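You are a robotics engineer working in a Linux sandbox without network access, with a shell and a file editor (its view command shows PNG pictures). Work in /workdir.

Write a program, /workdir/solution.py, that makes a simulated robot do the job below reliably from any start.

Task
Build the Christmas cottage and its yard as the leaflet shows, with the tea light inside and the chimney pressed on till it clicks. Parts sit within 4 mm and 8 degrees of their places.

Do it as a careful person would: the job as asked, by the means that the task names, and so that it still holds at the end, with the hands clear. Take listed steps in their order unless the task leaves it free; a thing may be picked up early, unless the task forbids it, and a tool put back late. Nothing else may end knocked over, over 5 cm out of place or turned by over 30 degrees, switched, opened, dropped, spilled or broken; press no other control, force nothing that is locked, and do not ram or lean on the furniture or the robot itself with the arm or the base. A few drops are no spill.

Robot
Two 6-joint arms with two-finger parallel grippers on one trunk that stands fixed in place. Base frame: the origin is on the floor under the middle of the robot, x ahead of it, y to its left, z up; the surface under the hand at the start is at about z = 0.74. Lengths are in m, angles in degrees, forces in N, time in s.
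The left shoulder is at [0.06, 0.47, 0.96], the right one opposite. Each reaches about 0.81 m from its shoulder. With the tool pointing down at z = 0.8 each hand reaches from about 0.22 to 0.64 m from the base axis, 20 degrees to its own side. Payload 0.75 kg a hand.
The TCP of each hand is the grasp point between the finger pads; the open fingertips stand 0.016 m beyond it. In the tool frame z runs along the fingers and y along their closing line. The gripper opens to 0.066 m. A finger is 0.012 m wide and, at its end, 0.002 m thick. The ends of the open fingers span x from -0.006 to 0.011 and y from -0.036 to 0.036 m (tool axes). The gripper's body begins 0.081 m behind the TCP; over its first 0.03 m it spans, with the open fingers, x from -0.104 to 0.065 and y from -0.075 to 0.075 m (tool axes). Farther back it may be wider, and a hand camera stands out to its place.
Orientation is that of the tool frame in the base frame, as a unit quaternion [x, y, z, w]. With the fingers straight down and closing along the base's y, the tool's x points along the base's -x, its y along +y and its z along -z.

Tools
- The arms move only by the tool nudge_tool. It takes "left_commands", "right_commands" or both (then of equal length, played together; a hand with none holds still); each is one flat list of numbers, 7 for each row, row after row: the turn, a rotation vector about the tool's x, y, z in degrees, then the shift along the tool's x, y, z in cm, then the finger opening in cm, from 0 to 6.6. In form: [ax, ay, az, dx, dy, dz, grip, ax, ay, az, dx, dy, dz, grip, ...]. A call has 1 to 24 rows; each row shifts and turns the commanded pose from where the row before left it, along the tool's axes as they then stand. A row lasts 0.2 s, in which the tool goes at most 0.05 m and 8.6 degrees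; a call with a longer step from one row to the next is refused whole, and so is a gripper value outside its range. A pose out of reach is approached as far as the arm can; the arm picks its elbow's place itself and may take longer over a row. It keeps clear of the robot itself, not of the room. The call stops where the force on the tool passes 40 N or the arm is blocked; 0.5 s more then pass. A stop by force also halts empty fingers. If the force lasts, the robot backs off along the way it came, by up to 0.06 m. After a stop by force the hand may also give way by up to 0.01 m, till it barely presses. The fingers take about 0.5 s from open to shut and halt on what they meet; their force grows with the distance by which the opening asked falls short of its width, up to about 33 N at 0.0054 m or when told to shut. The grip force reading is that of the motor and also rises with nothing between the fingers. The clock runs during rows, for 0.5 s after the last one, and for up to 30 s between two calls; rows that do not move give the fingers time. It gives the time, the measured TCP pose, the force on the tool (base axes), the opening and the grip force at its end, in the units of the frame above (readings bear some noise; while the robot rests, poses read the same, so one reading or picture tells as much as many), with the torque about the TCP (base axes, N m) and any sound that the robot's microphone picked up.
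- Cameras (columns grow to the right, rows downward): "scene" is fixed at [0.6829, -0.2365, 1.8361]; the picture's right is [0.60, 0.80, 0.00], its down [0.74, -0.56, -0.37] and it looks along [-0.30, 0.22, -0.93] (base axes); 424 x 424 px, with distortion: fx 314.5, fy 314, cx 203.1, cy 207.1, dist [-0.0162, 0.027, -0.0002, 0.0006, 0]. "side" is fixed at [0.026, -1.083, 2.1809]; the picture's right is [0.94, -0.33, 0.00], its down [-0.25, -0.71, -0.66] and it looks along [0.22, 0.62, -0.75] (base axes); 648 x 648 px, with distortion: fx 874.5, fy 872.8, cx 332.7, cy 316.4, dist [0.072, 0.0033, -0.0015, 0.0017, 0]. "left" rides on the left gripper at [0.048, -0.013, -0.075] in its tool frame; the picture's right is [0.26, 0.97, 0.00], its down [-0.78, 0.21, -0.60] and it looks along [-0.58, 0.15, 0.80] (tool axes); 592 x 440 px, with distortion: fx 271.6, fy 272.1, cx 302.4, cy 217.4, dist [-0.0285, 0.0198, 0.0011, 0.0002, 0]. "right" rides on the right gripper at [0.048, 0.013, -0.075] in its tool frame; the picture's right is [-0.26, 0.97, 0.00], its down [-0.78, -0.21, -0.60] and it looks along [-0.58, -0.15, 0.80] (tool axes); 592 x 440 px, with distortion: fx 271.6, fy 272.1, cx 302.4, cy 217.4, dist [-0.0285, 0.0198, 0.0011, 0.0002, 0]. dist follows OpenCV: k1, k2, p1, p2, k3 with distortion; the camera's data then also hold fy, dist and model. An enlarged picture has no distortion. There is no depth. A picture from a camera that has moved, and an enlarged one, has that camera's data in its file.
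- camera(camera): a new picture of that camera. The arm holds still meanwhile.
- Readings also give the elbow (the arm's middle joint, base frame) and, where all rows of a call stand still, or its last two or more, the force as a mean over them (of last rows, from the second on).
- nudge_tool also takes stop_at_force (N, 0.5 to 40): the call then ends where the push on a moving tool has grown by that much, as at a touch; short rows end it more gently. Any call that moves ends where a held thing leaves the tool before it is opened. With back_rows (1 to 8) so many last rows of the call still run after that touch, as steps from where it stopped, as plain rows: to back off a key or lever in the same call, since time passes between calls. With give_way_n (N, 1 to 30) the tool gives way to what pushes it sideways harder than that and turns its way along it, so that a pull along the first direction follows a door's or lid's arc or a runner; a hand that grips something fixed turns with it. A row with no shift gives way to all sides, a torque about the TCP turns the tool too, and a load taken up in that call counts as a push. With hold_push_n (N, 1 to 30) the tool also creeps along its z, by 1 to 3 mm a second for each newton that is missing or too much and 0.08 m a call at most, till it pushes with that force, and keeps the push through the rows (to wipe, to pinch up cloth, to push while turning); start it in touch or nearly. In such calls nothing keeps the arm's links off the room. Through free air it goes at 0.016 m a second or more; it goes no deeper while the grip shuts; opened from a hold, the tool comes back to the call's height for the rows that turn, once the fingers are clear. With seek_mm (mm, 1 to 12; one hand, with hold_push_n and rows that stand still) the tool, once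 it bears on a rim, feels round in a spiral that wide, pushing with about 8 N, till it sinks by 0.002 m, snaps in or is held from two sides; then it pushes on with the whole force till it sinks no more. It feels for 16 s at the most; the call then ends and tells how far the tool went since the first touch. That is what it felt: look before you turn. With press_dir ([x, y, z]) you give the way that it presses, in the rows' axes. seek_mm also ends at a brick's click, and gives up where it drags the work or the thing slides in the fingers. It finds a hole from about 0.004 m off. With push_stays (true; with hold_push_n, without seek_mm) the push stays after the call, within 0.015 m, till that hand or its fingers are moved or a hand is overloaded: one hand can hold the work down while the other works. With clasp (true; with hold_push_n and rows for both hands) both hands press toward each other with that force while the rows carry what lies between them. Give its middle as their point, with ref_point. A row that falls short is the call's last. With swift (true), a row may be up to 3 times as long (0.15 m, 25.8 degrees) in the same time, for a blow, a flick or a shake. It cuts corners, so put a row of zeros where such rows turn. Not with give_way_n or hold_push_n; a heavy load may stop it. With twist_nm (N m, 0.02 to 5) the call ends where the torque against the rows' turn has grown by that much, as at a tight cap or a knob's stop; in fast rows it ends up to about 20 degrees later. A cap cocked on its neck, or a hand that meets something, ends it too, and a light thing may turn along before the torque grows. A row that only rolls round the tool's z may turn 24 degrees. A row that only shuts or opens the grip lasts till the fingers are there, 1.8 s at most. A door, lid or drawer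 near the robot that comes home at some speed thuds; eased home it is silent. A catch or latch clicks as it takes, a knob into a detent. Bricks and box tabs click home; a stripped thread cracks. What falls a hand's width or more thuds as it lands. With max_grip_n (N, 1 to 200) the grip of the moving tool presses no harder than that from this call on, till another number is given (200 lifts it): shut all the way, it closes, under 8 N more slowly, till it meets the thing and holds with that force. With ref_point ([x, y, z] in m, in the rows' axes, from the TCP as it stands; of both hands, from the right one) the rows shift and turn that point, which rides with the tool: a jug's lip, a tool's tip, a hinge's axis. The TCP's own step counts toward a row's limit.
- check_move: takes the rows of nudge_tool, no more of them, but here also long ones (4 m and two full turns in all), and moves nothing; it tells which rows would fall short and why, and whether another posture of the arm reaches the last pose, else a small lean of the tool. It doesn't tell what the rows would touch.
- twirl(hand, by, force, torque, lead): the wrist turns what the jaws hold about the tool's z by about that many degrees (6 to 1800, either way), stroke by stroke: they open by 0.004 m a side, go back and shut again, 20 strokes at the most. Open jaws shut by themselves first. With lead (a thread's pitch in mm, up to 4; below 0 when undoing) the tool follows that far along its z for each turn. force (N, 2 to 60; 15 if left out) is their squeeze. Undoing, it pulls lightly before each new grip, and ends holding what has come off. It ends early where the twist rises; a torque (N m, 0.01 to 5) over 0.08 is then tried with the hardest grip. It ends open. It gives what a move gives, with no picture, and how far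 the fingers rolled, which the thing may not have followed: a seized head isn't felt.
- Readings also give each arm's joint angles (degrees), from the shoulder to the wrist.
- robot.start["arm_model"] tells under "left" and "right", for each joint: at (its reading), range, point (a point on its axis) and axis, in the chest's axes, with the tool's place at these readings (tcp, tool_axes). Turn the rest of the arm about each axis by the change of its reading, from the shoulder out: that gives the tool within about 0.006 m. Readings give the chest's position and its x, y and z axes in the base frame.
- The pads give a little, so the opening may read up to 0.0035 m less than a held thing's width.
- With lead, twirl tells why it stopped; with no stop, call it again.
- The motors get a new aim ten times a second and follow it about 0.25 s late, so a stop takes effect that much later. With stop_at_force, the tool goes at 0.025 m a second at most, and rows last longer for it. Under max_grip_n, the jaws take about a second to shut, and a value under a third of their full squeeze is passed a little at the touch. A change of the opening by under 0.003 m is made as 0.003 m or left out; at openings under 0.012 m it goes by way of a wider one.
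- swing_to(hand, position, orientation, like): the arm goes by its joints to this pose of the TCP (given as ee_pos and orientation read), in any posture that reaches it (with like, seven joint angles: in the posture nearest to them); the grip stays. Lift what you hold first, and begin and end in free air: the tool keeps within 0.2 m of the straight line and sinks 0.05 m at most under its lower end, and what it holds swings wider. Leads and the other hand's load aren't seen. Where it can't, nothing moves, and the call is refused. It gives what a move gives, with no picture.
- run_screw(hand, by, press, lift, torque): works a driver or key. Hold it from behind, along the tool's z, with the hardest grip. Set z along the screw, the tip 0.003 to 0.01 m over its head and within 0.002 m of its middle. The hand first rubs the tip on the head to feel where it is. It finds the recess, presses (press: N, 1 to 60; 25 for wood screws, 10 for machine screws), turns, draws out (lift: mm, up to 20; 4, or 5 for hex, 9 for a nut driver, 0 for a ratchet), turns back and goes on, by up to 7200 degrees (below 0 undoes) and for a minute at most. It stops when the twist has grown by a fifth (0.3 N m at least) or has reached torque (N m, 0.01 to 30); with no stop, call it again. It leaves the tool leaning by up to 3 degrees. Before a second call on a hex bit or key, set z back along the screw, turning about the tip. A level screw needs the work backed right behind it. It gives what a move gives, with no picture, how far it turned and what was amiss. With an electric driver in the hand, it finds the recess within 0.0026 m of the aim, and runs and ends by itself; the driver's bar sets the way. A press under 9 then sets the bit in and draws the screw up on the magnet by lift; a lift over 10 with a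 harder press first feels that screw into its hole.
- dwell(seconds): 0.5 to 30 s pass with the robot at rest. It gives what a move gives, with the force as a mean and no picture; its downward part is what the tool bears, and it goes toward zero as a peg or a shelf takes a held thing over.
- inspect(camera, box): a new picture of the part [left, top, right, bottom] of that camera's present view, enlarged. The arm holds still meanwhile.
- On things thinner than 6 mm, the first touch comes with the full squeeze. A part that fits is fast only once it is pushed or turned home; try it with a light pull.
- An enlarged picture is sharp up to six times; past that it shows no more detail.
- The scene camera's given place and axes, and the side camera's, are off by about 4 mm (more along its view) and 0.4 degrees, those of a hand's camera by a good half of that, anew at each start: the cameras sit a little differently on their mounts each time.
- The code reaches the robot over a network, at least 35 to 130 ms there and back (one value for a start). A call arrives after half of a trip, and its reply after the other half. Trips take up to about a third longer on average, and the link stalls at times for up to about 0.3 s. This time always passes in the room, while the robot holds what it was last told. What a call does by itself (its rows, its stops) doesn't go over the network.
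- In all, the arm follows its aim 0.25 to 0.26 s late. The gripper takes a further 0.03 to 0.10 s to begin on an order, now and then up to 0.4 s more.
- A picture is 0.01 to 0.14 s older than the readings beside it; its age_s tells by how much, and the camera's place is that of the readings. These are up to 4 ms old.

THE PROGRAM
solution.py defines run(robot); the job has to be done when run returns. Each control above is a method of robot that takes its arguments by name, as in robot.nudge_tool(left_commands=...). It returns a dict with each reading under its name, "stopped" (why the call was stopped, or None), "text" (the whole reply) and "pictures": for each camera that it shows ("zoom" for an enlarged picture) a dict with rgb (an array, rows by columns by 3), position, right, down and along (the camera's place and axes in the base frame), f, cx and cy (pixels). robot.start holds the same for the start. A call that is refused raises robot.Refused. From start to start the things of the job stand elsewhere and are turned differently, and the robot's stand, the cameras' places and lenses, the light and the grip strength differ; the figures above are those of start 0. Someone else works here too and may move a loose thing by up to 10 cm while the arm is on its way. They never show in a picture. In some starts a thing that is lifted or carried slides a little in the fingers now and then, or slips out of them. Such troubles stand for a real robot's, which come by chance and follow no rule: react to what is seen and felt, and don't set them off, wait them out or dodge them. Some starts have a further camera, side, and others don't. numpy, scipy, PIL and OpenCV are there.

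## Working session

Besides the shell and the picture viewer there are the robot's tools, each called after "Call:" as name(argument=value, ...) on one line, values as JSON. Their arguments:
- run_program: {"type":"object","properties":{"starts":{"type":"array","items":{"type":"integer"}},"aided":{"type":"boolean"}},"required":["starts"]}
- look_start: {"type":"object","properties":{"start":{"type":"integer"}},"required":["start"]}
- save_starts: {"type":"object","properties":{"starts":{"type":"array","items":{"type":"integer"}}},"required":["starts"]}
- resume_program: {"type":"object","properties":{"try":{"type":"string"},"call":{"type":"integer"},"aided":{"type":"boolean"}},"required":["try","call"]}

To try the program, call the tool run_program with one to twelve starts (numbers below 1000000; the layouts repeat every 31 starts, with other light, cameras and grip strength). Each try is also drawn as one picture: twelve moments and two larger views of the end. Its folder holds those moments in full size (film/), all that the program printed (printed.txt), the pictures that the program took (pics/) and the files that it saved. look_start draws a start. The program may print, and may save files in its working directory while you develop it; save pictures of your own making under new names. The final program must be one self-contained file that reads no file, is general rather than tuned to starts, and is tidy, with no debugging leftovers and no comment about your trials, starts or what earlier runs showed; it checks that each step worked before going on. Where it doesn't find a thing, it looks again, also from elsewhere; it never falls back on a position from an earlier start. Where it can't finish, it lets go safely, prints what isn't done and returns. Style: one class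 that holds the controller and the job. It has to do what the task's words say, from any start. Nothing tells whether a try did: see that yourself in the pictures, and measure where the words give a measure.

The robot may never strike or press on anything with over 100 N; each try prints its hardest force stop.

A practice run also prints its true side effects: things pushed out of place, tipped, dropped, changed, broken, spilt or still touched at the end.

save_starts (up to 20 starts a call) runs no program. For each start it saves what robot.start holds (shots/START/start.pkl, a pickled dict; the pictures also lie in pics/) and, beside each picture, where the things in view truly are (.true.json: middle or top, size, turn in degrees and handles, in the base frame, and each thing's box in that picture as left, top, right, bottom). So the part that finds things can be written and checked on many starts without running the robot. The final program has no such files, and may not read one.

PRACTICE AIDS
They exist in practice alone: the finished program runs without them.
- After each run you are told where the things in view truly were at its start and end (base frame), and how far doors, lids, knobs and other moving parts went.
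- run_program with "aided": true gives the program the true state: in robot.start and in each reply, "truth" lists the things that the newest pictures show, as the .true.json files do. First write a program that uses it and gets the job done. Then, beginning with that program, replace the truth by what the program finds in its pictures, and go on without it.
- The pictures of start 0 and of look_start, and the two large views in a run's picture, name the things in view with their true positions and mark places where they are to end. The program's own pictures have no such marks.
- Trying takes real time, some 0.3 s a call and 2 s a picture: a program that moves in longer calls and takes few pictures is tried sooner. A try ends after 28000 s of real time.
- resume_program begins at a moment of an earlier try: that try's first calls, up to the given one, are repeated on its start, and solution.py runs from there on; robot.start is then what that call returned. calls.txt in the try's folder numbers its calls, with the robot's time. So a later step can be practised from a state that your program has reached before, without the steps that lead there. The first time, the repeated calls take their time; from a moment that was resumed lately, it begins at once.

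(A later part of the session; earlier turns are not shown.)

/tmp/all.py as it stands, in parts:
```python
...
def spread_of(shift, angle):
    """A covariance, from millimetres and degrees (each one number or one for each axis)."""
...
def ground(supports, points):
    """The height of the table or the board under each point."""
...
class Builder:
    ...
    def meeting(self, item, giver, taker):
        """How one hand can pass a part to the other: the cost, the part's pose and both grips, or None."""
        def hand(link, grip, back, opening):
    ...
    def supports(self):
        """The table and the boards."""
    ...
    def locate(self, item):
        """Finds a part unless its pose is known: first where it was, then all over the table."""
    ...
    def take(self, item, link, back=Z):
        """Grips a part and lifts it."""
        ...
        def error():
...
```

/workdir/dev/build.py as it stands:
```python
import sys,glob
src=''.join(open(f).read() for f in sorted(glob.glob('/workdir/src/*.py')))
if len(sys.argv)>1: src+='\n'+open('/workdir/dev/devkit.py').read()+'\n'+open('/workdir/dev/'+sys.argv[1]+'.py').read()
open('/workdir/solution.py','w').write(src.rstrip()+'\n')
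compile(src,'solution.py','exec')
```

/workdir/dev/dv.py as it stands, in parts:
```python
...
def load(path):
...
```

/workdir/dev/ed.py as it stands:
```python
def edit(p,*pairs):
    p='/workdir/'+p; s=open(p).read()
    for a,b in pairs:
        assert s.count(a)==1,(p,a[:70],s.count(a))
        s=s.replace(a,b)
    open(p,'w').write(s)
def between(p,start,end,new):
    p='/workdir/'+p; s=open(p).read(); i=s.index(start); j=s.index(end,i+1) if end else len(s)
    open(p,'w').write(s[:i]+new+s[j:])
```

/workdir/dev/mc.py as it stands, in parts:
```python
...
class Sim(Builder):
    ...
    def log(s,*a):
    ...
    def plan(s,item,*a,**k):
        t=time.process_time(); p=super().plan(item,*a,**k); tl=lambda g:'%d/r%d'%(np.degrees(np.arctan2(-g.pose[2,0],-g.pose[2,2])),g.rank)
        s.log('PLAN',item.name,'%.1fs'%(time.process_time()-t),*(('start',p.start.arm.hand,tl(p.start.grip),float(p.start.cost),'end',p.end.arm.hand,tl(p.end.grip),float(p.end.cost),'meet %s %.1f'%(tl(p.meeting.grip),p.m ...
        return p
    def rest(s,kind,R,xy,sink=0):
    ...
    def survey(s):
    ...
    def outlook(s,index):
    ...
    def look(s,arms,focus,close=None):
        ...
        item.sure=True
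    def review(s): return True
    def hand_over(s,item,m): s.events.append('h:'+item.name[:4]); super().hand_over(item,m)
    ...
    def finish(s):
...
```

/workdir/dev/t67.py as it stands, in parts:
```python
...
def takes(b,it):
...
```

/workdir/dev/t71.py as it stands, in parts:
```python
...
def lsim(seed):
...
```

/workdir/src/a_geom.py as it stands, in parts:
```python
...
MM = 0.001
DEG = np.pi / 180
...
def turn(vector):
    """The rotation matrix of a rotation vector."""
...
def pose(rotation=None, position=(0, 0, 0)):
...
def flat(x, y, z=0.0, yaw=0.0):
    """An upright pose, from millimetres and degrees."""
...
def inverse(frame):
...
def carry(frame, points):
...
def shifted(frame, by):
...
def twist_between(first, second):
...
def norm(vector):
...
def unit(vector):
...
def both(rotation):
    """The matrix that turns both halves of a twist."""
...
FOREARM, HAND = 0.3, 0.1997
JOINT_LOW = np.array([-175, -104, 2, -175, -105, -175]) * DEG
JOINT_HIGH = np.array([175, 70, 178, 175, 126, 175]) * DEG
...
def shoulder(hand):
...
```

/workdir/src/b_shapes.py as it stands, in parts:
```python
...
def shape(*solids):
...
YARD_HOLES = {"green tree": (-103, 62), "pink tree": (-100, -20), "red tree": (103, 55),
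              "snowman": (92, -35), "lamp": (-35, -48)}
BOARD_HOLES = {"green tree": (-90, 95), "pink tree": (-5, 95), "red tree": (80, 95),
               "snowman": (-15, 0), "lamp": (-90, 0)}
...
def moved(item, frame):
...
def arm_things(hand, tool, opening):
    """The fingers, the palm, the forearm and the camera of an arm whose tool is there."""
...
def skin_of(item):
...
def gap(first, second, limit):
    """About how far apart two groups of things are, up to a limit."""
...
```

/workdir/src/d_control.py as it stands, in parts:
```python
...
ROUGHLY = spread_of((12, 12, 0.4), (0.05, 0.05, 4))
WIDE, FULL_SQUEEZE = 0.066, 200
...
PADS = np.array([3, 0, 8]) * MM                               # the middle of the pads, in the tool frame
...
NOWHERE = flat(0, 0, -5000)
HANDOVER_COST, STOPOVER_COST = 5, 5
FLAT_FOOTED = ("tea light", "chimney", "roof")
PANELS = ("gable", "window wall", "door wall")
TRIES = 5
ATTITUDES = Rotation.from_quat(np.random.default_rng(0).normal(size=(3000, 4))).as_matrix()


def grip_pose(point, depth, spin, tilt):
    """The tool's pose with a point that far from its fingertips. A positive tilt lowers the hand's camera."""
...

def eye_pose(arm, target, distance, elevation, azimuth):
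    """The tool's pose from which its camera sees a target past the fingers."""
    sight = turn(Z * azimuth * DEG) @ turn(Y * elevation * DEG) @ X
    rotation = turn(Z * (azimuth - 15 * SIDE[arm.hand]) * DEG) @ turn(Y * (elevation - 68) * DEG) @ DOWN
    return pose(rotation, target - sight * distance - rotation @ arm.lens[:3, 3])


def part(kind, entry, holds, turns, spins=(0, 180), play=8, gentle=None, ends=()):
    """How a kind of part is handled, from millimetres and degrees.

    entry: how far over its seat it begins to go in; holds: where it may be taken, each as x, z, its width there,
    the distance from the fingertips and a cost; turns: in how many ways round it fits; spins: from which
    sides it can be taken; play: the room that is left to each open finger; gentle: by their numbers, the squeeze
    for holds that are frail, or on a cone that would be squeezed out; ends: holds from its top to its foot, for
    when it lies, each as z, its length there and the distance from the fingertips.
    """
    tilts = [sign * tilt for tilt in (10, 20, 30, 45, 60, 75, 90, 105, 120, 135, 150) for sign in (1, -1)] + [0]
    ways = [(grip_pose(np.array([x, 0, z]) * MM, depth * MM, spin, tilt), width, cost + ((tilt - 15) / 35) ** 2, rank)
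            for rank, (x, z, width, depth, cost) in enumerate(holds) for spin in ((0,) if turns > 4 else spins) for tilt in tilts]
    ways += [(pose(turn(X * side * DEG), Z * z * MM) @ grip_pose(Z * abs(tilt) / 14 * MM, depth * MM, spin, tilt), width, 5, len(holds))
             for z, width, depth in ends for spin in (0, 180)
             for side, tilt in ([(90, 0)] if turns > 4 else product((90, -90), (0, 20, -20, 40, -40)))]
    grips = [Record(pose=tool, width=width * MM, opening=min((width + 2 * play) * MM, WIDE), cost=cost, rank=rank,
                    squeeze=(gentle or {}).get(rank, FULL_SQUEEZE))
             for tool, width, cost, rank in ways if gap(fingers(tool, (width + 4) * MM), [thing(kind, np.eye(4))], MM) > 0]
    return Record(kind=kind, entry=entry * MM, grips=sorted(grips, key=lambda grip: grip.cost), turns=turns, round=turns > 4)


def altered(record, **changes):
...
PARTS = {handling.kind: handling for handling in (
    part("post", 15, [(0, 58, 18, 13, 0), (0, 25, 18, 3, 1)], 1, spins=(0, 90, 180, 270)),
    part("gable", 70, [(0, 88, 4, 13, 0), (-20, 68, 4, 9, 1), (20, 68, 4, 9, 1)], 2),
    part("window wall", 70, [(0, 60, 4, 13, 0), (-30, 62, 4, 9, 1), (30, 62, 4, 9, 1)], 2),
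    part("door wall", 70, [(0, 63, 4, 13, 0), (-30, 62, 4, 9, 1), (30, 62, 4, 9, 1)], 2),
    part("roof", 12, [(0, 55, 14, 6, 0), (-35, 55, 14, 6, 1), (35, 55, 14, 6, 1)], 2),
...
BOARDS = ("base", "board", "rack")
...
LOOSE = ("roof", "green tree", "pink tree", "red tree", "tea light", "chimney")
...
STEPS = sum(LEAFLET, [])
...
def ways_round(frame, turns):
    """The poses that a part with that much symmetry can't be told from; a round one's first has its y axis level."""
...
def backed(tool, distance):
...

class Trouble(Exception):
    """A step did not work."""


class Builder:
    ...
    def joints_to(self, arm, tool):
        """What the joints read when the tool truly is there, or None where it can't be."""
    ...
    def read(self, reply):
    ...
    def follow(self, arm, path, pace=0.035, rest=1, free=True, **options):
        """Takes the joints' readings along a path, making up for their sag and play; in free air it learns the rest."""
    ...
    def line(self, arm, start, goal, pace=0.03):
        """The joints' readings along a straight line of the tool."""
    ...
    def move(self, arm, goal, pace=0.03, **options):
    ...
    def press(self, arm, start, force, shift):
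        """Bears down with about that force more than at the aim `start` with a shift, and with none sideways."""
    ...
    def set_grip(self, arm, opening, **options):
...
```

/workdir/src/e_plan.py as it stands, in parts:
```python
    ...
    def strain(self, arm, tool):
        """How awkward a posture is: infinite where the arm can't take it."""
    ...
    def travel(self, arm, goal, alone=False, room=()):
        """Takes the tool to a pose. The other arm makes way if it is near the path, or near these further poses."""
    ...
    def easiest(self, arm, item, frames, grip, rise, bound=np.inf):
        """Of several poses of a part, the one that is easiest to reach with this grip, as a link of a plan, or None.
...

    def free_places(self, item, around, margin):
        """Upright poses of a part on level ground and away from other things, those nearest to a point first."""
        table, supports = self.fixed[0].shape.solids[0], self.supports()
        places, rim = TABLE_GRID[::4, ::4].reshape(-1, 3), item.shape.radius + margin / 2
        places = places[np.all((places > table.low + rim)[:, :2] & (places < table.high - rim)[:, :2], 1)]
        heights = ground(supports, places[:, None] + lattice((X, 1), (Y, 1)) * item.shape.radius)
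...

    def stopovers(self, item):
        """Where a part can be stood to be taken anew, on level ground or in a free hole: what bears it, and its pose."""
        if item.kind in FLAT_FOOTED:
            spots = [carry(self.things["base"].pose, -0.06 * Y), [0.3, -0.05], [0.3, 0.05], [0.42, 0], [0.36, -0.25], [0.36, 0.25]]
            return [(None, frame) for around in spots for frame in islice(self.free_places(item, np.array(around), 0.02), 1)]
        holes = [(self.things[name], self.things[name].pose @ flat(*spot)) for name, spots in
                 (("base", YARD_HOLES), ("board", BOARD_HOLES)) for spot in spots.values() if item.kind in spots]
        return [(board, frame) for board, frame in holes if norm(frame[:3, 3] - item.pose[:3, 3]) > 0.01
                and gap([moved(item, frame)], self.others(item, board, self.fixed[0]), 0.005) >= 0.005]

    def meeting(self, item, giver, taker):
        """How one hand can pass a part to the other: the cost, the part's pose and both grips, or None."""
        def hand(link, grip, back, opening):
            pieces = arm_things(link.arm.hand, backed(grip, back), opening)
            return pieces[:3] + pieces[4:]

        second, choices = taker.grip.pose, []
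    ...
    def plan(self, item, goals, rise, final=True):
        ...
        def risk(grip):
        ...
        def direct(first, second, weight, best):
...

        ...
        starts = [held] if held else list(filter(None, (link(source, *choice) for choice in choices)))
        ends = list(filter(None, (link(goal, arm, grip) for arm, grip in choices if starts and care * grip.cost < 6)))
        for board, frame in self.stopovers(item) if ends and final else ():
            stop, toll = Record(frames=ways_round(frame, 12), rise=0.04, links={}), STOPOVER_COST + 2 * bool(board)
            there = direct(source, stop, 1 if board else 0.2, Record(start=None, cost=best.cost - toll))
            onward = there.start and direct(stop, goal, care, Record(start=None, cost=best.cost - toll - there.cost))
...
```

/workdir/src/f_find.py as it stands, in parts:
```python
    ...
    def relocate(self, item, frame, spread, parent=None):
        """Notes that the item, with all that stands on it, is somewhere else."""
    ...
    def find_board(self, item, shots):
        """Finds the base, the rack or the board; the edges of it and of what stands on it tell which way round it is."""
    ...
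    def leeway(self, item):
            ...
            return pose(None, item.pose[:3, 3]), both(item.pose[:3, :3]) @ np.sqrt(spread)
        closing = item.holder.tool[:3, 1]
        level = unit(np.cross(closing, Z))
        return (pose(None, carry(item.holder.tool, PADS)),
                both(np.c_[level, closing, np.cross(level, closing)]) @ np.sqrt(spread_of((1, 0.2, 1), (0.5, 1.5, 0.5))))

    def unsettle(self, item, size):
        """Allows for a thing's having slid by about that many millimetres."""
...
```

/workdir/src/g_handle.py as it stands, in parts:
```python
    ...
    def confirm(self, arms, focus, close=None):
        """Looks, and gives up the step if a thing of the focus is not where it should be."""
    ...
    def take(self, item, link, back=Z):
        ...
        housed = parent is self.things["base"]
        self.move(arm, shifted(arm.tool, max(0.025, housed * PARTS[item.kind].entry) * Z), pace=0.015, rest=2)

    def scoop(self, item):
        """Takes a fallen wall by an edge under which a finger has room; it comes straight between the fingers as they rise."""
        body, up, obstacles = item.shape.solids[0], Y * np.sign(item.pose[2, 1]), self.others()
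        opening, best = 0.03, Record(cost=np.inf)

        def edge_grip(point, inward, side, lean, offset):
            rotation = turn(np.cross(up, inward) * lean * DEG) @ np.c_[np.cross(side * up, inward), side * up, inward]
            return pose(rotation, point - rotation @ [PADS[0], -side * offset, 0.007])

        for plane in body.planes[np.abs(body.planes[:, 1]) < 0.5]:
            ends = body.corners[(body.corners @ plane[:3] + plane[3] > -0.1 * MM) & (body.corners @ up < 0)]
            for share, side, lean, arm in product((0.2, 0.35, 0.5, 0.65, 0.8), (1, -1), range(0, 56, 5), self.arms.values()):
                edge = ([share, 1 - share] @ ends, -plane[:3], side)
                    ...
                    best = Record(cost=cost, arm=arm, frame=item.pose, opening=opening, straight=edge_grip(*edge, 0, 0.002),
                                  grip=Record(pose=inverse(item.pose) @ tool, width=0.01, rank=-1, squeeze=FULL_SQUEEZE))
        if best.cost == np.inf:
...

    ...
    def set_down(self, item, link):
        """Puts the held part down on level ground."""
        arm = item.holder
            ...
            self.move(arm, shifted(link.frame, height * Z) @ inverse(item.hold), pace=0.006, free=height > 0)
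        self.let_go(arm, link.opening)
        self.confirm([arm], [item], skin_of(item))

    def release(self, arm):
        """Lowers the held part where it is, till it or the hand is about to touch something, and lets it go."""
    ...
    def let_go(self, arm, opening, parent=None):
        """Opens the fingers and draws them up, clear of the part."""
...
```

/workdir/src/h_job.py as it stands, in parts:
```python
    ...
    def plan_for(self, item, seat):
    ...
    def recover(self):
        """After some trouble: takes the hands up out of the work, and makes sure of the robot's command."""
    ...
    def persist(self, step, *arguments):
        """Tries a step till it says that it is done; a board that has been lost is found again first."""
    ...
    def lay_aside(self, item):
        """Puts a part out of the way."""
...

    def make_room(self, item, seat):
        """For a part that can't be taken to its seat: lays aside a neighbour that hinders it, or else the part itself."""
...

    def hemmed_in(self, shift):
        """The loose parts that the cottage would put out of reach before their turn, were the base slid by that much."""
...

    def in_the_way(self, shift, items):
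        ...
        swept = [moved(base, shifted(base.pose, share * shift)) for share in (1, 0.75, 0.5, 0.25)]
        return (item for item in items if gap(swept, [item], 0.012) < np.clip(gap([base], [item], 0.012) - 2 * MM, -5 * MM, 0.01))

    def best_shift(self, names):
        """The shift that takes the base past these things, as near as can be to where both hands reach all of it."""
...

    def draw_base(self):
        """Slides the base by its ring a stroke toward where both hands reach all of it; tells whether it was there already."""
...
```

```bash
cd /workdir && python - <<'E'
import sys; sys.path.insert(0,'dev')
from ed import *
# ---- makeshift grips
edit('src/d_control.py',('''def eye_pose(''','''def swivelled(tool, angles):
    """The tool's pose turned about its pads, by a rotation vector in its own axes and in degrees."""
    return tool @ pose(turn(angles * DEG), PADS) @ pose(None, -PADS)


def eye_pose('''),
("squeeze=(gentle or {}).get(rank, FULL_SQUEEZE))","squeeze=(gentle or {}).get(rank, FULL_SQUEEZE), lean=0)"))
edit('src/e_plan.py',('''    def free_places(''','''    def makeshift(self, item, frames, grips):
        """For a part that no proper grip reaches: a link with one that leans as little as can be, or None.

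        A wall is then taken gently and just by its edge, or it would jam in its clips.
        """
        best, choices = Record(cost=16, grip=None), []
        for grip in grips:
            squeeze = grip.squeeze
            if item.kind in PANELS:
                points = carry(inverse(grip.pose), item.shape.skin) - PADS
                grip, squeeze = altered(grip, pose=backed(grip.pose, -points[abs(points[:, 0]) < 0.01, 2].min() - 2 * MM)), 4
            choices += [altered(grip, pose=swivelled(grip.pose, lean * X + tilt * Y), lean=lean, proper=grip, squeeze=squeeze,
                                width=grip.width + 0.012 * abs(lean) * DEG, cost=5 + grip.cost + (lean / 12) ** 2)
                        for lean in range(-25, 26, 5) for tilt in (0, 5, -5)]
        for grip, arm in product(sorted(choices, key=lambda grip: grip.cost), self.arms.values()):
            link = grip.cost < best.cost and self.easiest(arm, item, frames, grip, 0.04, best.cost - grip.cost)
            best = altered(link, cost=link.cost + grip.cost) if link else best
        return best.grip and best

    def free_places('''),
('''        ends = list(filter(None, (link(goal, arm, grip) for arm, grip in choices if starts and care * grip.cost < 6)))
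''','''        ends = filter(None, (link(goal, arm, grip) for arm, grip in choices if care * grip.cost < 6))
        if not starts:
            start = any(ends) and self.makeshift(item, source.frames, [
                altered(grip, cost=risk(grip)) for grip in grips] if kind.round else grips)
            return Record(start=start) if start else None
        ends = list(ends)
'''))
edit('src/g_handle.py',('''PARTS[item.kind].entry) * Z), pace=0.015, rest=2)
''','''PARTS[item.kind].entry) * Z), pace=0.015, rest=2)
        if hasattr(link.grip, "proper"):
            self.straighten(item)

    def straighten(self, item):
        """Makes a makeshift grip firm. A thin part comes straight between the fingers, and a thick one may."""
        arm, lean = item.holder, item.grip.lean
        item.grip = altered(item.grip.proper, lean=lean)
        item.hold = inverse(swivelled(inverse(item.hold), -X * lean * (1 if item.grip.width < 0.008 else 0.5)))
        self.set_grip(arm, 0, max_grip_n=item.grip.squeeze)
        self.unsettle(item, 4)
        self.look([arm], [item], skin_of(item))
        self.log("FETCH", item.name, lean, twist_between(item.grip.pose, inverse(item.hold)) * U, arm.opening * 1e3)
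'''),("rank=-1, squeeze=FULL_SQUEEZE))","rank=-1, squeeze=FULL_SQUEEZE, lean=0))"))
edit('src/f_find.py',('''        closing = item.holder.tool[:3, 1]
        level = unit(np.cross(closing, Z))
        return (pose(None, carry(item.holder.tool, PADS)),
                both(np.c_[level, closing, np.cross(level, closing)]) @ np.sqrt(spread_of((1, 0.2, 1), (0.5, 1.5, 0.5))))
''','''        tool = item.holder.tool
        level = unit(np.cross(tool[:3, 1], Z))
        axes = linalg.block_diag(np.c_[level, tool[:3, 1], np.cross(level, tool[:3, 1])], tool[:3, :3])
        return pose(None, carry(tool, PADS)), axes @ np.sqrt(spread_of((1, 0.2, 1), (max(abs(item.grip.lean) / 16, 0.5), 1.5, 0.5)))
'''))
between('src/h_job.py','    def make_room(','    def hemmed_in(','''    def hindrances(self, item, seat):
        """As few loose neighbours of a part or of its seat as have to go for it to be taken there."""
        others = [other for other in map(self.things.get, ("snowman", "lamp") + LOOSE)
                  if not (item.holder or other is item or other.done) and gap([other], [item, moved(item, seat)], 0.2) < 0.2]
        frames, needed = [other.pose for other in others], []
        for other in others:
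            other.pose = NOWHERE
        for other, frame in zip(others, frames) if others and self.plan_for(item, seat) else ():
            other.pose = frame
            if not self.plan_for(item, seat):
                other.pose = NOWHERE
                needed.append(other)
        for other, frame in zip(others, frames):
            other.pose = frame
        return needed

    def make_room(self, item, seat):
        """For a part that can't be taken to its seat: draws the base nearer, or lays aside what hinders it, or else the part itself."""
        if self.draw_base(0.05):
            self.lay_aside(next(filter(self.plan_aside, self.hindrances(item, seat)), item))

''')
between('src/h_job.py','    def draw_base(','    def review(','''    def hold_on_base(self, shift):
        """How a hand can slide the base by that much: with its ring between the fingers, or else with their tips on its leading edge."""
        base, way = self.things["base"], unit(shift)
        ring = shifted(base.pose @ flat(0, 35), -0.003 * way)
        edge = shifted(base.pose, way / np.abs(way @ base.pose[:3, :2] / [0.11, 0.082]).max())
        holds = [Record(arm=arm, tool=tool, by_ring=frame is ring, cost=self.strain(arm, tool) + self.strain(arm, shifted(tool, shift))
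                        + ((tilt - 15) / 25) ** 2 + (3 * norm(np.cross(tool[:3, 1], way)) ** 2 if frame is ring else 8))
                 for arm, frame, spin, tilt in product(self.arms.values(), (ring, edge), range(0, 360, 15), (0, 15, 30, 38, 45))
                 for tool in [frame @ grip_pose(Z * 5 * MM * np.sin(tilt * DEG), 0, spin, tilt)] if not arm.load]
        return next((hold for hold in sorted(holds, key=lambda hold: hold.cost) if hold.cost < np.inf and all(
            gap(arm_things(hold.arm.hand, shifted(hold.tool, share * shift), WIDE), self.others(base, self.fixed[0]), 0.01) >= 0.01
            for share in (0, 0.5, 1))), None)

    def draw_base(self, slack=0.025):
        """Slides the base a stroke toward where both hands reach all of it; tells whether there is no more to do."""
        base, whole = self.things["base"], self.best_shift(BOARDS[1:] + LOOSE)
        self.log("drag", base.pose[:3, 3], whole)
        for stroke in (0.07, 0.03) if norm(whole) > slack else ():
            shift = whole / np.ceil(norm(whole) / stroke)
            if hold := self.hold_on_base(shift):
                break
        else:
            return True
        arm, within = hold.arm, inverse(base.pose) @ hold.tool
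        arm.grip = WIDE if hold.by_ring else 0.024
        self.travel(arm, shifted(hold.tool, 0.05 * Z), room=[hold.tool, shifted(hold.tool, shift)])
        self.confirm([arm], [base])
        for height, pace in ((0.015, 0.015), (0.005, 0.01), (-0.001, 0.005)):
            self.move(arm, shifted(base.pose @ within, height * Z), pace, free=height > 0)
        if hold.by_ring:
            self.set_grip(arm, 0, max_grip_n=FULL_SQUEEZE)
        else:
            self.press(arm, arm.aim, TOW_FORCE, 0 * Z)
            self.log("TOW", arm.hand, hold.cost, hold.tool[:3, 2])
        for item in map(self.things.get, LOOSE):
            item.sure &= item.done or gap([base], [item], 0.012) >= 0.012
        start, (depth, lag) = arm.tool, (0.003, 0.008) if hold.by_ring else (TOW_FORCE / 460, 0.02)
        self.log("ring", arm.opening * 1e3)
        if arm.opening > 0.04 or not hold.by_ring:
            low = shifted(start, -depth * Z)
            self.follow(arm, self.line(arm, low, shifted(low, shift + lag * unit(shift)), 0.01), 0.012, free=False)
            self.log("stroke", shift * 1e3, twist_between(start, arm.tool) * U)
            self.relocate(base, shifted(base.pose, (arm.tool - start)[:3, 3] * [1, 1, 0]), ROUGHLY)
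        if hold.by_ring:
            self.set_grip(arm, WIDE)
        self.move(arm, shifted(arm.tool, 0.08 * Z), rest=2)
        self.confirm([arm], [base])
        return False

''')
edit('src/h_job.py',("        return (item for item in items if gap(swept,","        return (item for item in items if not (item.done or item.holder)\n                and gap(swept,"))
edit('src/d_control.py',("TRIES = 5\n","TRIES = 5\nTOW_FORCE = 5\n"))
for f in ('dev/devkit.py','dev/mc.py'):
    s=open(f).read()
    s=s.replace("        s.log('PLAN',item.name,'%.1fs'","        if p and not hasattr(p,'end'): s.log('PLAN',item.name,'%.1fs'%(time.process_time()-t),'makeshift',p.start.arm.hand,tl(p.start.grip),'lean',p.start.grip.lean,float(p.start.cost)); return p\n        s.log('PLAN',item.name,'%.1fs'",1)
    open(f,'w').write(s)
E
cat > dev/exp22.py <<'E'
CAP=700
def body(b):
    global TOW_FORCE
    b.survey()
    for f in (5,5,8,8,8):
        TOW_FORCE=f
        try:
            base=b.things['base']
            for i in range(3):
                if not base.sure: b.find_board(base,b.outlook(i))
            if b.draw_base(): break
        except Trouble as t: b.log('TROUBLE',t); b.recover()
    for step in STEPS[:4]+STEPS[5:7]: b.persist(b.build,*step)
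    b.finish()
E
python dev/build.py exp22; cd dev; export OMP_NUM_THREADS=1 OPENBLAS_NUM_THREADS=1; (timeout 570 python mc.py "[29,25,100]" &  timeout 570 python mc.py "[27,19,2]"; wait); grep "makeshift\|TOW\|drag" /tmp/mc/{29,27,25,19,100}.txt
```

```text
27 ok 96s n=563 A:red tree; F:chimney; h:gree; h:pink; h:red ; h:snow; h:fenc
29 FAIL pink tree 127s n=440 T:left; F:gable 2; h:chim; h:gree; A:pink tree*10; T:no grip gets hold of the pink tree*10; h:red *2
19 ok 89s n=571 moved; T:moved; T:left; h:chim; h:gree; h:red *2
2 ok 76s n=536 h:chim; h:gree; h:fenc
25 FAIL tea light 181s n=144 A:tea light*10; T:no grip gets hold of the tea light*10
100 FAIL red tree 123s n=405 h:chim; h:pink; A:red tree*10; T:no grip gets hold of the red tree*10
/tmp/mc/29.txt:[12] drag [0.59 0.02 0.76] [-0.13  0.02  0.  ]
/tmp/mc/29.txt:[18] TOW left 8.09 [ 0.2  -0.16 -0.97]
/tmp/mc/29.txt:[21] drag [0.51 0.03 0.76] [-0.04  0.01  0.  ]
/tmp/mc/29.txt:[31] drag [0.46 0.04 0.76] [ 0.01 -0.    0.  ]
/tmp/mc/29.txt:[31] drag [0.46 0.04 0.76] [ 0.01 -0.    0.  ]
/tmp/mc/29.txt:[189] PLAN gable 2 0.2s makeshift left 21/r0 lean -20 8.71
/tmp/mc/29.txt:[374] drag [0.46 0.04 0.76] [ 0.01 -0.    0.  ]
/tmp/mc/29.txt:[376] drag [0.46 0.04 0.76] [ 0.01 -0.    0.  ]
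/tmp/mc/29.txt:[378] drag [0.46 0.04 0.76] [ 0.01 -0.    0.  ]
/tmp/mc/29.txt:[380] drag [0.46 0.04 0.76] [ 0.01 -0.    0.  ]
/tmp/mc/29.txt:[382] drag [0.46 0.04 0.76] [ 0.01 -0.    0.  ]
/tmp/mc/29.txt:[428] drag [0.46 0.04 0.76] [ 0.01 -0.    0.  ]
/tmp/mc/29.txt:[430] drag [0.46 0.04 0.76] [ 0.01 -0.    0.  ]
/tmp/mc/29.txt:[432] drag [0.46 0.04 0.76] [ 0.01 -0.    0.  ]
/tmp/mc/29.txt:[434] drag [0.46 0.04 0.76] [ 0.01 -0.    0.  ]
/tmp/mc/29.txt:[436] drag [0.46 0.04 0.76] [ 0.01 -0.    0.  ]
/tmp/mc/27.txt:[28] drag [0.57 0.13 0.76] [-0.16 -0.03  0.  ]
/tmp/mc/27.txt:[38] drag [0.51 0.12 0.76] [-0.1  -0.02  0.  ]
/tmp/mc/27.txt:[48] drag [0.45 0.11 0.76] [-0.04 -0.01  0.  ]
/tmp/mc/27.txt:[58] drag [0.41 0.1  0.76] [0.01 0.   0.  ]
/tmp/mc/27.txt:[58] drag [0.41 0.1  0.76] [0.01 0.   0.  ]
/tmp/mc/27.txt:[310] PLAN chimney 2.5s makeshift right 46/r0 lean -20 9.32
/tmp/mc/25.txt:[12] drag [0.52 0.01 0.76] [-0.08  0.03  0.  ]
/tmp/mc/25.txt:[22] drag [0.47 0.03 0.76] [-0.03  0.01  0.  ]
/tmp/mc/25.txt:[32] drag [0.43 0.04 0.76] [ 0.01 -0.    0.  ]
/tmp/mc/25.txt:[32] drag [0.43 0.04 0.76] [ 0.01 -0.    0.  ]
/tmp/mc/25.txt:[121] drag [0.43 0.04 0.76] [ 0.01 -0.    0.  ]
/tmp/mc/25.txt:[124] drag [0.43 0.04 0.76] [ 0.01 -0.    0.  ]
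/tmp/mc/25.txt:[126] drag [0.43 0.04 0.76] [ 0.01 -0.    0.  ]
/tmp/mc/25.txt:[128] drag [0.43 0.04 0.76] [ 0.01 -0.    0.  ]
/tmp/mc/25.txt:[130] drag [0.43 0.04 0.76] [ 0.01 -0.    0.  ]
/tmp/mc/25.txt:[132] drag [0.43 0.04 0.76] [ 0.01 -0.    0.  ]
/tmp/mc/25.txt:[134] drag [0.43 0.04 0.76] [ 0.01 -0.    0.  ]
/tmp/mc/25.txt:[136] drag [0.43 0.04 0.76] [ 0.01 -0.    0.  ]
/tmp/mc/25.txt:[138] drag [0.43 0.04 0.76] [ 0.01 -0.    0.  ]
/tmp/mc/25.txt:[140] drag [0.43 0.04 0.76] [ 0.01 -0.    0.  ]
/tmp/mc/19.txt:[12] drag [ 0.52 -0.    0.76] [-0.14  0.02  0.  ]
/tmp/mc/19.txt:[14] drag [0.61 0.02 0.76] [-0.23 -0.02  0.  ]
/tmp/mc/19.txt:[21] TOW left 8.37 [ 0.46 -0.21 -0.87]
/tmp/mc/19.txt:[24] drag [0.53 0.01 0.76] [-0.16 -0.01  0.  ]
/tmp/mc/19.txt:[34] drag [0.47 0.01 0.76] [-0.1   0.03  0.  ]
/tmp/mc/19.txt:[45] drag [0.42 0.03 0.76] [-0.04  0.01  0.  ]
/tmp/mc/19.txt:[56] drag [0.37 0.04 0.76] [ 0.01 -0.    0.  ]
/tmp/mc/100.txt:[12] drag [ 0.5  -0.    0.76] [-0.06  0.04  0.  ]
/tmp/mc/100.txt:[22] drag [0.46 0.02 0.76] [-0.03  0.02  0.  ]
/tmp/mc/100.txt:[33] drag [0.43 0.04 0.76] [ 0.01 -0.    0.  ]
/tmp/mc/100.txt:[33] drag [0.43 0.04 0.76] [ 0.01 -0.    0.  ]
/tmp/mc/100.txt:[382] drag [0.43 0.04 0.76] [ 0.01 -0.    0.  ]
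/tmp/mc/100.txt:[385] drag [0.43 0.04 0.76] [ 0.01 -0.    0.  ]
/tmp/mc/100.txt:[387] drag [0.43 0.04 0.76] [ 0.01 -0.    0.  ]
/tmp/mc/100.txt:[389] drag [0.43 0.04 0.76] [ 0.01 -0.    0.  ]
/tmp/mc/100.txt:[391] drag [0.43 0.04 0.76] [ 0.01 -0.    0.  ]
/tmp/mc/100.txt:[393] drag [0.43 0.04 0.76] [ 0.01 -0.    0.  ]
/tmp/mc/100.txt:[395] drag [0.43 0.04 0.76] [ 0.01 -0.    0.  ]
/tmp/mc/100.txt:[397] drag [0.43 0.04 0.76] [ 0.01 -0.    0.  ]
/tmp/mc/100.txt:[399] drag [0.43 0.04 0.76] [ 0.01 -0.    0.  ]
/tmp/mc/100.txt:[401] drag [0.43 0.04 0.76] [ 0.01 -0.    0.  ]
```

```bash
cd /workdir/dev; export OMP_NUM_THREADS=1 OPENBLAS_NUM_THREADS=1; sed -n '/===== tea/,$p' /tmp/mc/25.txt | head -18; head -1 /tmp/mc/25.txt; python t71.py "25:tea light" "29:pink tree" "29:red tree"; cat > t73.py <<'E'
from t71 import *
for s,n in ((29,'pink tree'),(100,'red tree')):
    b=lsim(s); it=b.things[n]; arm=b.arms['right']; print(s,'foot radial',norm((it.pose[:3,3]-shoulder('right'))[:2]),arm.error[:6]/DEG)
    print([(int(np.degrees(np.arctan2(-g.pose[2,0],-g.pose[2,2]))),g.rank) for g in PARTS[n].grips if g.pose[2,2]>.6])
    f=ways_round(it.pose,24)
    for F in (f[0],f[12]):
      for t in (135,145,150,155,160):
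        tool=F@grip_pose(Z*.004,.006,0,t)
        if tool[2,2]<0: j=b.joints_to(arm,tool); print(t,None if j is None else j/DEG,norm(tool[:3,3]-HAND*tool[:3,2]-shoulder('right')),gap(arm_things('right',tool,.03)[2:],b.supports(),.03))
E
python t73.py
```

```text
[121] ===== tea light
[121] PLAN tea light 2.6s none
[121] drag [0.43 0.04 0.76] [ 0.01 -0.    0.  ]
[121] PLAN tea light 2.2s none
[121] ASIDE tea light
[121] PLAN tea light 2.5s none
[121] PLAN tea light 2.6s none
[121] PLAN tea light 2.5s none
[121] PLAN tea light 2.5s none
[121] PLAN tea light 2.5s none
[121] TROUBLE no grip gets hold of the tea light
[124] PLAN tea light 2.6s none
[124] drag [0.43 0.04 0.76] [ 0.01 -0.    0.  ]
[124] PLAN tea light 2.2s none
[124] ASIDE tea light
[124] PLAN tea light 2.6s none
[124] PLAN tea light 2.6s none
[124] PLAN tea light 2.6s none
[0] LAYOUT near 325 base [522.  14.]/-2; board [ 565. -295.]/-88; rack [515. 333.]/-95; roof [599. 213.]/174; green tree [ 657. -199.]/0; pink tree [ 566. -507.]/106; red tree [ 664. -370.]/0; tea light [ 725. -301.]/42; chimney [ 408. -319.]/179;
25:tea light [ 724.99 -301.01  766.61] [0.67 0.02 0.75] radial 0.686 (0, [])
    r t90 r0 down48 roll-0 strain 0.9+0.7 far -6 red tree near 2.7 board
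    r t75 r0 down33 roll-0 strain 0.1+0.1 far -7 red tree near 4.9 board
    r t-75 r0 down33 roll-0 strain 0.1+0.1 far -7 red tree near 5.7 board
    r t90 r0 down50 roll-10 strain 0.0+0.0 far -7 green tree near 0.9 board
    r t90 r1 down50 roll-10 strain 0.0+0.0 far -7 green tree near -4.0 board
    r t90 r1 down48 roll-0 strain 1.0+0.8 far -8 red tree near -1.7 board
    r t75 r1 down33 roll-0 strain 0.1+0.1 far -10 red tree near 0.6 board
    r t-75 r1 down33 roll-0 strain 0.1+0.0 far -10 red tree near 1.3 board
    r t105 r0 down65 roll-10 strain 0.0+0.0 far -14 snowman near -3.9 board
    r t-90 r0 down48 roll-0 strain 1.0+0.8 far -15 snowman near 3.2 board
29:pink tree [ 795.32 -368.1   753.49] [ 0.96 -0.05 -0.27] radial 0.742 (0, [])
29:red tree [526.33 -53.8  794.59] [-0. -0.  1.] radial 0.625 (20, ['0.1 r -20 r2', '0.1 r -29 r2', '0.1 r 29 r1', '0.1 r 29 r2'])
    r t-20 r1 down20 roll0 strain 0.0+0.1 far 14 roof near 7.0 base
    r t-20 r1 down20 roll0 strain 0.4+0.7 far 16 roof near 7.0 base
    r t-20 r2 down20 roll0 strain 0.0+0.0 far 30 base near 7.0 base
    r t-20 r2 down20 roll0 strain 0.1+0.2 far 30 base near 7.0 base
    r t-20 r2 down20 roll0 strain 0.5+0.9 far 30 base near 7.0 base
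    r t-29 r1 down30 roll0 strain 0.0+0.0 far 18 roof near 7.0 base
    r t-29 r1 down30 roll0 strain 0.0+0.0 far 20 roof near 7.0 base
    r t-29 r2 down30 roll0 strain 0.0+0.0 far 29 roof near 7.0 base
    r t-29 r2 down30 roll0 strain 0.0+0.0 far 30 base near 7.0 base
    r t-29 r2 down30 roll0 strain 0.0+0.1 far 19 lamp near 7.0 base
29 foot radial 0.7158949869288969 [ 0.21 -0.03  0.4  -1.31 -0.72 -1.71]
[(135, 0), (135, 3), (150, 0), (150, 3), (-135, 0), (-135, 3), (-150, 0), (-150, 3)]
135 None 0.6219452259781338 0.029638431462294793
145 [ 10.44  70.41  34.57 -12.75  37.84  23.5 ] 0.5929041962837442 0.020116158544864537
150 [ 10.76  66.87  44.26 -20.23  27.53  31.08] 0.5802536223020032 0.014069340972801686
155 [ 11.07  64.99  50.95 -33.83  19.34  44.72] 0.5690998748783536 0.005313607330204783
160 [ 11.36  64.12  55.89 -60.4   13.91  71.3 ] 0.5596196521145863 -0.0033554589702947716
100 foot radial 0.7151429455362136 [ 0.49  0.49  0.52  2.21  4.49 -1.22]
[(135, 0), (135, 1), (135, 2), (135, 3), (150, 0), (150, 3), (-135, 0), (-135, 1), (-135, 2), (-135, 3), (-150, 0), (-150, 3)]
135 None 0.6236765361558162 0.03
145 [ 19.49  72.97  28.79 -30.05  39.11  45.19] 0.598327694301721 0.01989993258790705
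150 [ 20.14  69.22  38.94 -40.79  30.79  56.19] 0.5875547338282406 0.011778929655904156
155 [ 20.76  67.45  45.42 -54.66  25.51  70.09] 0.578262837315864 0.0030176349710080656
160 [ 21.34  66.76  49.99 -71.26  22.93  86.63] 0.5705966212247205 -0.0007932875283522267
```

```bash
cd /workdir/dev; export OMP_NUM_THREADS=1 OPENBLAS_NUM_THREADS=1; grep -n "JOINT_" ../src/*.py | cut -c1-150; python - <<'E'
import pickle
s=pickle.load(open('/workdir/shots/0/start.pkl','rb')); m=s['arm_model']['right']
print([ (j['range']) for j in (m['joints'] if 'joints' in m else m)])
E
cat > t74.py <<'E'
from t71 import *
b=lsim(25); it=b.things['tea light']
for n in ('green tree','red tree'): b.things[n].pose=NOWHERE
print(takes(b,it)); kind=PARTS['tea light']; seat=b.things['base'].pose@flat(0,35)
tl=lambda g:'%d/r%d'%(np.degrees(np.arctan2(-g.pose[2,0],-g.pose[2,2])),g.rank)
S=[l for a in b.arms.values() for g in kind.grips for l in [b.easiest(a,it,ways_round(it.pose,24),g,.04,12)] if l]
E=[l for a in b.arms.values() for g in kind.grips for l in [b.easiest(a,it,ways_round(seat,24),g,.025,12)] if l]
print([(l.arm.hand[0],tl(l.grip)) for l in S]); print([(l.arm.hand[0],tl(l.grip)) for l in E])
for s in S[:2]:
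    for e in E:
        if e.arm is not s.arm:
            m=b.meeting(it,s,e); second=e.grip.pose; r=[]
            for spin in range(0,360,30):
                first=flat(0,0,0,spin)@s.grip.pose; A=arm_things('right',first,.038); B=arm_things('left',second,.052)
                r.append('%.0f/%.0f'%(gap(A[:2],B[:2],.03)*1e3,gap(A[:3]+A[4:],B[:3]+B[4:],.03)*1e3))
            print(tl(s.grip),tl(e.grip),m and m.cost,*r)
E
python t74.py
```

```text
../src/a_geom.py:102:JOINT_LOW = np.array([-175, -104, 2, -175, -105, -175]) * DEG
../src/a_geom.py:103:JOINT_HIGH = np.array([175, 70, 178, 175, 126, 175]) * DEG
../src/e_plan.py:9:        if joints is None or np.any(joints < JOINT_LOW + 6 * DEG) or np.any(joints > JOINT_HIGH - 6 * DEG):
(3, ['0.5 r 75 r0', '2.1 r -75 r0', '3.9 r 90 r0'])
[('r', '75/r0'), ('r', '90/r0'), ('r', '-75/r0')]
[('l', '10/r0'), ('l', '0/r0'), ('l', '-10/r0'), ('l', '-20/r0')]
75/r0 10/r0 None -4/-4 -5/-5 -7/-7 -4/-4 -6/-6 -7/-7 -2/-2 -7/-7 -6/-6 -4/-4 -7/-7 -5/-5
75/r0 0/r0 None -3/-3 -6/-6 -6/-6 1/-8 -6/-6 -6/-6 -2/-2 -6/-6 -6/-6 1/-8 -6/-6 -6/-6
75/r0 -10/r0 None -2/-2 -7/-7 -5/-5 -4/-4 -7/-7 -5/-5 -4/-4 -5/-5 -7/-7 -4/-4 -5/-5 -7/-7
75/r0 -20/r0 None -1/-1 -6/-6 -6/-6 -9/-9 -5/-5 -4/-4 -5/-5 -4/-4 -5/-5 -9/-9 -6/-6 -6/-6
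90/r0 10/r0 None -2/-2 -5/-5 -5/-5 1/1 -6/-6 -5/-5 -1/-1 -5/-5 -6/-6 1/1 -5/-5 -5/-5
90/r0 0/r0 None -1/-1 -5/-5 -6/-6 5/5 -6/-6 -5/-5 -1/-1 -5/-5 -6/-6 5/5 -6/-6 -5/-5
90/r0 -10/r0 None -1/-1 -5/-5 -5/-5 1/1 -5/-5 -4/-4 -2/-2 -4/-4 -5/-5 1/1 -5/-5 -5/-5
90/r0 -20/r0 None -1/-1 -5/-5 -6/-6 -3/-3 -4/-4 -5/-5 -3/-3 -5/-5 -4/-4 -3/-3 -6/-6 -5/-5Traceback (most recent call last):
  File "<stdin>", line 3, in <module>
TypeError: string indices must be integers, not 'str'
```

```bash
cd /workdir; python - <<'E'
import pickle
s=pickle.load(open('/workdir/shots/0/start.pkl','rb')); print(str(s['arm_model']['right'])[:700])
import sys; sys.path.insert(0,'dev')
from ed import *
between('src/e_plan.py','    def stopovers(','    def meeting(','''    def stopovers(self, item):
        """Where a part can be stood to be taken anew, on level ground or in a free hole.

        Gives what bears it, its pose, and the slant at which it is put down: the squat tea light rights itself.
        """
        if item.kind in FLAT_FOOTED:
            spots = [carry(self.things["base"].pose, -0.06 * Y), [0.3, -0.05], [0.3, 0.05], [0.42, 0], [0.36, -0.25], [0.36, 0.25]]
            frames = [frame for around in spots for frame in islice(self.free_places(item, np.array(around), 0.02), 1)]
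            return [(None, frame, slant) for slant in ((0, 15, 30) if item.kind == "tea light" else (0,)) for frame in frames]
        holes = [(self.things[name], self.things[name].pose @ flat(*spot)) for name, spots in
                 (("base", YARD_HOLES), ("board", BOARD_HOLES)) for spot in spots.values() if item.kind in spots]
        return [(board, frame, 0) for board, frame in holes if norm(frame[:3, 3] - item.pose[:3, 3]) > 0.01
                and gap([moved(item, frame)], self.others(item, board, self.fixed[0]), 0.005) >= 0.005]

''')
edit('src/e_plan.py',('''        for board, frame in self.stopovers(item) if ends and final else ():
            stop, toll = Record(frames=ways_round(frame, 12), rise=0.04, links={}), STOPOVER_COST + 2 * bool(board)
            there = direct(source, stop, 1''','''        for board, frame, slant in self.stopovers(item) if ends and final else ():
            stop, toll = Record(frames=ways_round(frame, 12), rise=0.04, links={}), STOPOVER_COST + 2 * bool(board) + slant / 10
            tilts = [on_edge(item, turn(Y * sign * slant * DEG)) for sign in (1, -1)]
            landing = Record(frames=[way @ tilt for way in stop.frames for tilt in tilts], rise=0.04, links={}) if slant else stop
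            there = direct(source, landing, 1'''))
edit('src/d_control.py',('''class Trouble(''','''def on_edge(item, rotation):
    """The pose of a thing that is turned like this and just touches the plane z = 0."""
    return pose(rotation, -Z * (item.shape.skin @ rotation[2]).min())


class Trouble('''))
edit('src/g_handle.py',('''        self.let_go(arm, link.opening)
        self.confirm([arm], [item], skin_of(item))
''','''        self.let_go(arm, link.opening)
        item.sure = not self.look([arm], [item], skin_of(item)) and link.frame[2, 2] > 0.999
        self.locate(item)
'''),('"""Puts the held part down on level ground."""','"""Puts the held part down on level ground, and sees how it comes to rest."""'))
edit('src/a_geom.py',("JOINT_LOW = np.array([-175, -104, 2, -175, -105, -175]) * DEG\nJOINT_HIGH = np.array([175, 70, 178, 175, 126, 175]) * DEG",
"JOINT_LOW = np.array([-169, -98, 26, -120, 12, -169]) * DEG   # short of the stops, and of a straight elbow or wrist\nJOINT_HIGH = np.array([169, 70, 172, 120, 120, 169]) * DEG"))
edit('src/e_plan.py',('''        if joints is None or np.any(joints < JOINT_LOW + 6 * DEG) or np.any(joints > JOINT_HIGH - 6 * DEG):
            return np.inf
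        _, _, elbow, roll, wrist, _ = joints / DEG
        if elbow < 26 or wrist < 12 or abs(roll) > 120:
            return np.inf
''','''        if joints is None or np.any(joints < JOINT_LOW) or np.any(joints > JOINT_HIGH):
            return np.inf
        _, _, elbow, _, wrist, _ = joints / DEG
'''))
E
cd dev; export OMP_NUM_THREADS=1 OPENBLAS_NUM_THREADS=1; (timeout 570 python mc.py "[29,101,103,105]" &  timeout 570 python mc.py "[25,100,102,104]"; wait); sed -n '/===== tea/,/===== gable/p' /tmp/mc/25.txt | head -30
```

```text
{'at': [52.93, 21.89, 0.0, 64.17, 0.0, 94.77, 52.8], 'range': [[-175.0, 175.0], [-104.0, 70.0], [0.0, 0.0], [2.0, 178.0], [-175.0, 175.0], [-105.0, 126.0], [-175.0, 175.0]], 'point': [[0.06, -0.47, -0.0481], [0.06, -0.47, 0.0], [0.06, -0.47, 0.0], [0.1607, -0.3366, 0.2562], [0.281, -0.1774, 0.2699], [0.3411, -0.0978, 0.2767], [0.3402, -0.099, 0.172]], 'axis': [[0.0, 0.0, 1.0], [-0.798, 0.6027, 0.0], [0.0, 0.0, 0.0], [-0.798, 0.6027, 0.0], [0.6013, 0.7961, 0.0686], [-0.798, 0.6027, 0.0], [-0.0087, -0.0116, -0.9999]], 'slides': [False, False, False, False, False, False, False], 'tcp': [0.3395, -0.1001, 0.077], 'tool_axes': [[-1.0, -0.0016, 0.008], [-0.0017, 0.9999, -0.0116], [-0.0079, -0.0116,
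29 ok 79s n=548 F:gable 2; h:chim; h:gree; h:pink; h:red *2
25 ok 94s n=545 A:red tree; h:chim; h:pink; h:red 
100 ok 59s n=502 h:pink; h:red *2; T:there is no free way
101 ok 85s n=523 h:red ; h:fenc
103 ok 61s n=500 h:gree; h:pink
102 ok 82s n=544 h:chim; h:gree
104 ok 80s n=535 h:chim; h:gree
105 ok 90s n=556 moved; T:moved; F:chimney; h:chim; h:gree; h:fenc
[121] ===== tea light
[121] PLAN tea light 3.5s none
[121] drag [0.43 0.04 0.76] [ 0.01 -0.    0.  ]
[121] PLAN tea light 3.6s start right 75/r0 0.49 end right 75/r0 0.62 STOP [420.   0. 765.] = 10.0
[121] PLAN tea light 3.6s start right 75/r0 0.49 end right 75/r0 0.62 STOP [420.   0. 765.] = 10.0
[121] PLAN tea light 3.5s start right 75/r0 0.49 end right 75/r0 0.62 STOP [420.   0. 765.] = 10.0
[121] PLAN tea light 3.6s start right 75/r0 0.49 end right 75/r0 0.62 STOP [420.   0. 765.] = 10.0
[121] PLAN tea light 3.7s start right 75/r0 0.49 end right 75/r0 0.62 STOP [420.   0. 765.] = 10.0
[121] PLAN tea light 3.7s start right 75/r0 0.49 end right 75/r0 0.62 STOP [420.   0. 765.] = 10.0
[121] PLAN tea light 3.7s none
[121] PLAN red tree 1.0s start right 59/r0 0.82 end right 59/r0 1.03  = 2.0
[121] ASIDE red tree
[121] PLAN red tree 1.0s start right 59/r0 0.82 end right 59/r0 1.03  = 2.0
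[129] PLAN red tree 0.0s start right 59/r0 0.00 end right 59/r0 0.81  = 1.0
[138] PLAN tea light 3.8s start right 75/r0 0.49 end right 75/r0 0.62 STOP [420.   0. 765.] = 10.0
[146] PLAN tea light 2.7s start right 75/r0 0.00 end right 75/r0 0.54 STOP [420.   0. 765.] = 9.1
[156] PLAN tea light 1.3s start left 0/r0 0.67 end left 0/r0 0.37  = 1.9
[165] PLAN tea light 0.1s start left 0/r0 0.00 end left 0/r0 0.03  = 0.9
[180] ===== gable 1
```

```bash
cd /workdir; sed -i 's/JOINT_HIGH = np.array(\[169, 70,/JOINT_HIGH = np.array([169, 68.5,/' src/a_geom.py
cat > dev/exp22.py <<'E'
CAP=700
def body(b):
    global TOW_FORCE
    b.survey()
    TOW_FORCE={'29':3,'60':5,'91':8}[os.getcwd().split('start')[-1]] if 'start' in os.getcwd() else 5
    b.log('force',TOW_FORCE)
    for f in range(4):
        try:
            base=b.things['base']
            for i in range(3):
                if not base.sure: b.find_board(base,b.outlook(i))
            if b.draw_base(): break
        except Trouble as t: b.log('TROUBLE',t); b.recover()
    it=b.things['gable 2']; p=b.plan_for(it,b.things['base'].pose@STEPS[6][2]); b.take(it,p.start); b.log('rack',b.things['rack'].pose[:3,3]*1e3)
E
python dev/build.py exp22; cd dev; export OMP_NUM_THREADS=1 OPENBLAS_NUM_THREADS=1; nohup nice python mc.py "range(106,150)" > /tmp/mc_a.txt 2>&1 &
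```

```text
(no output)
```

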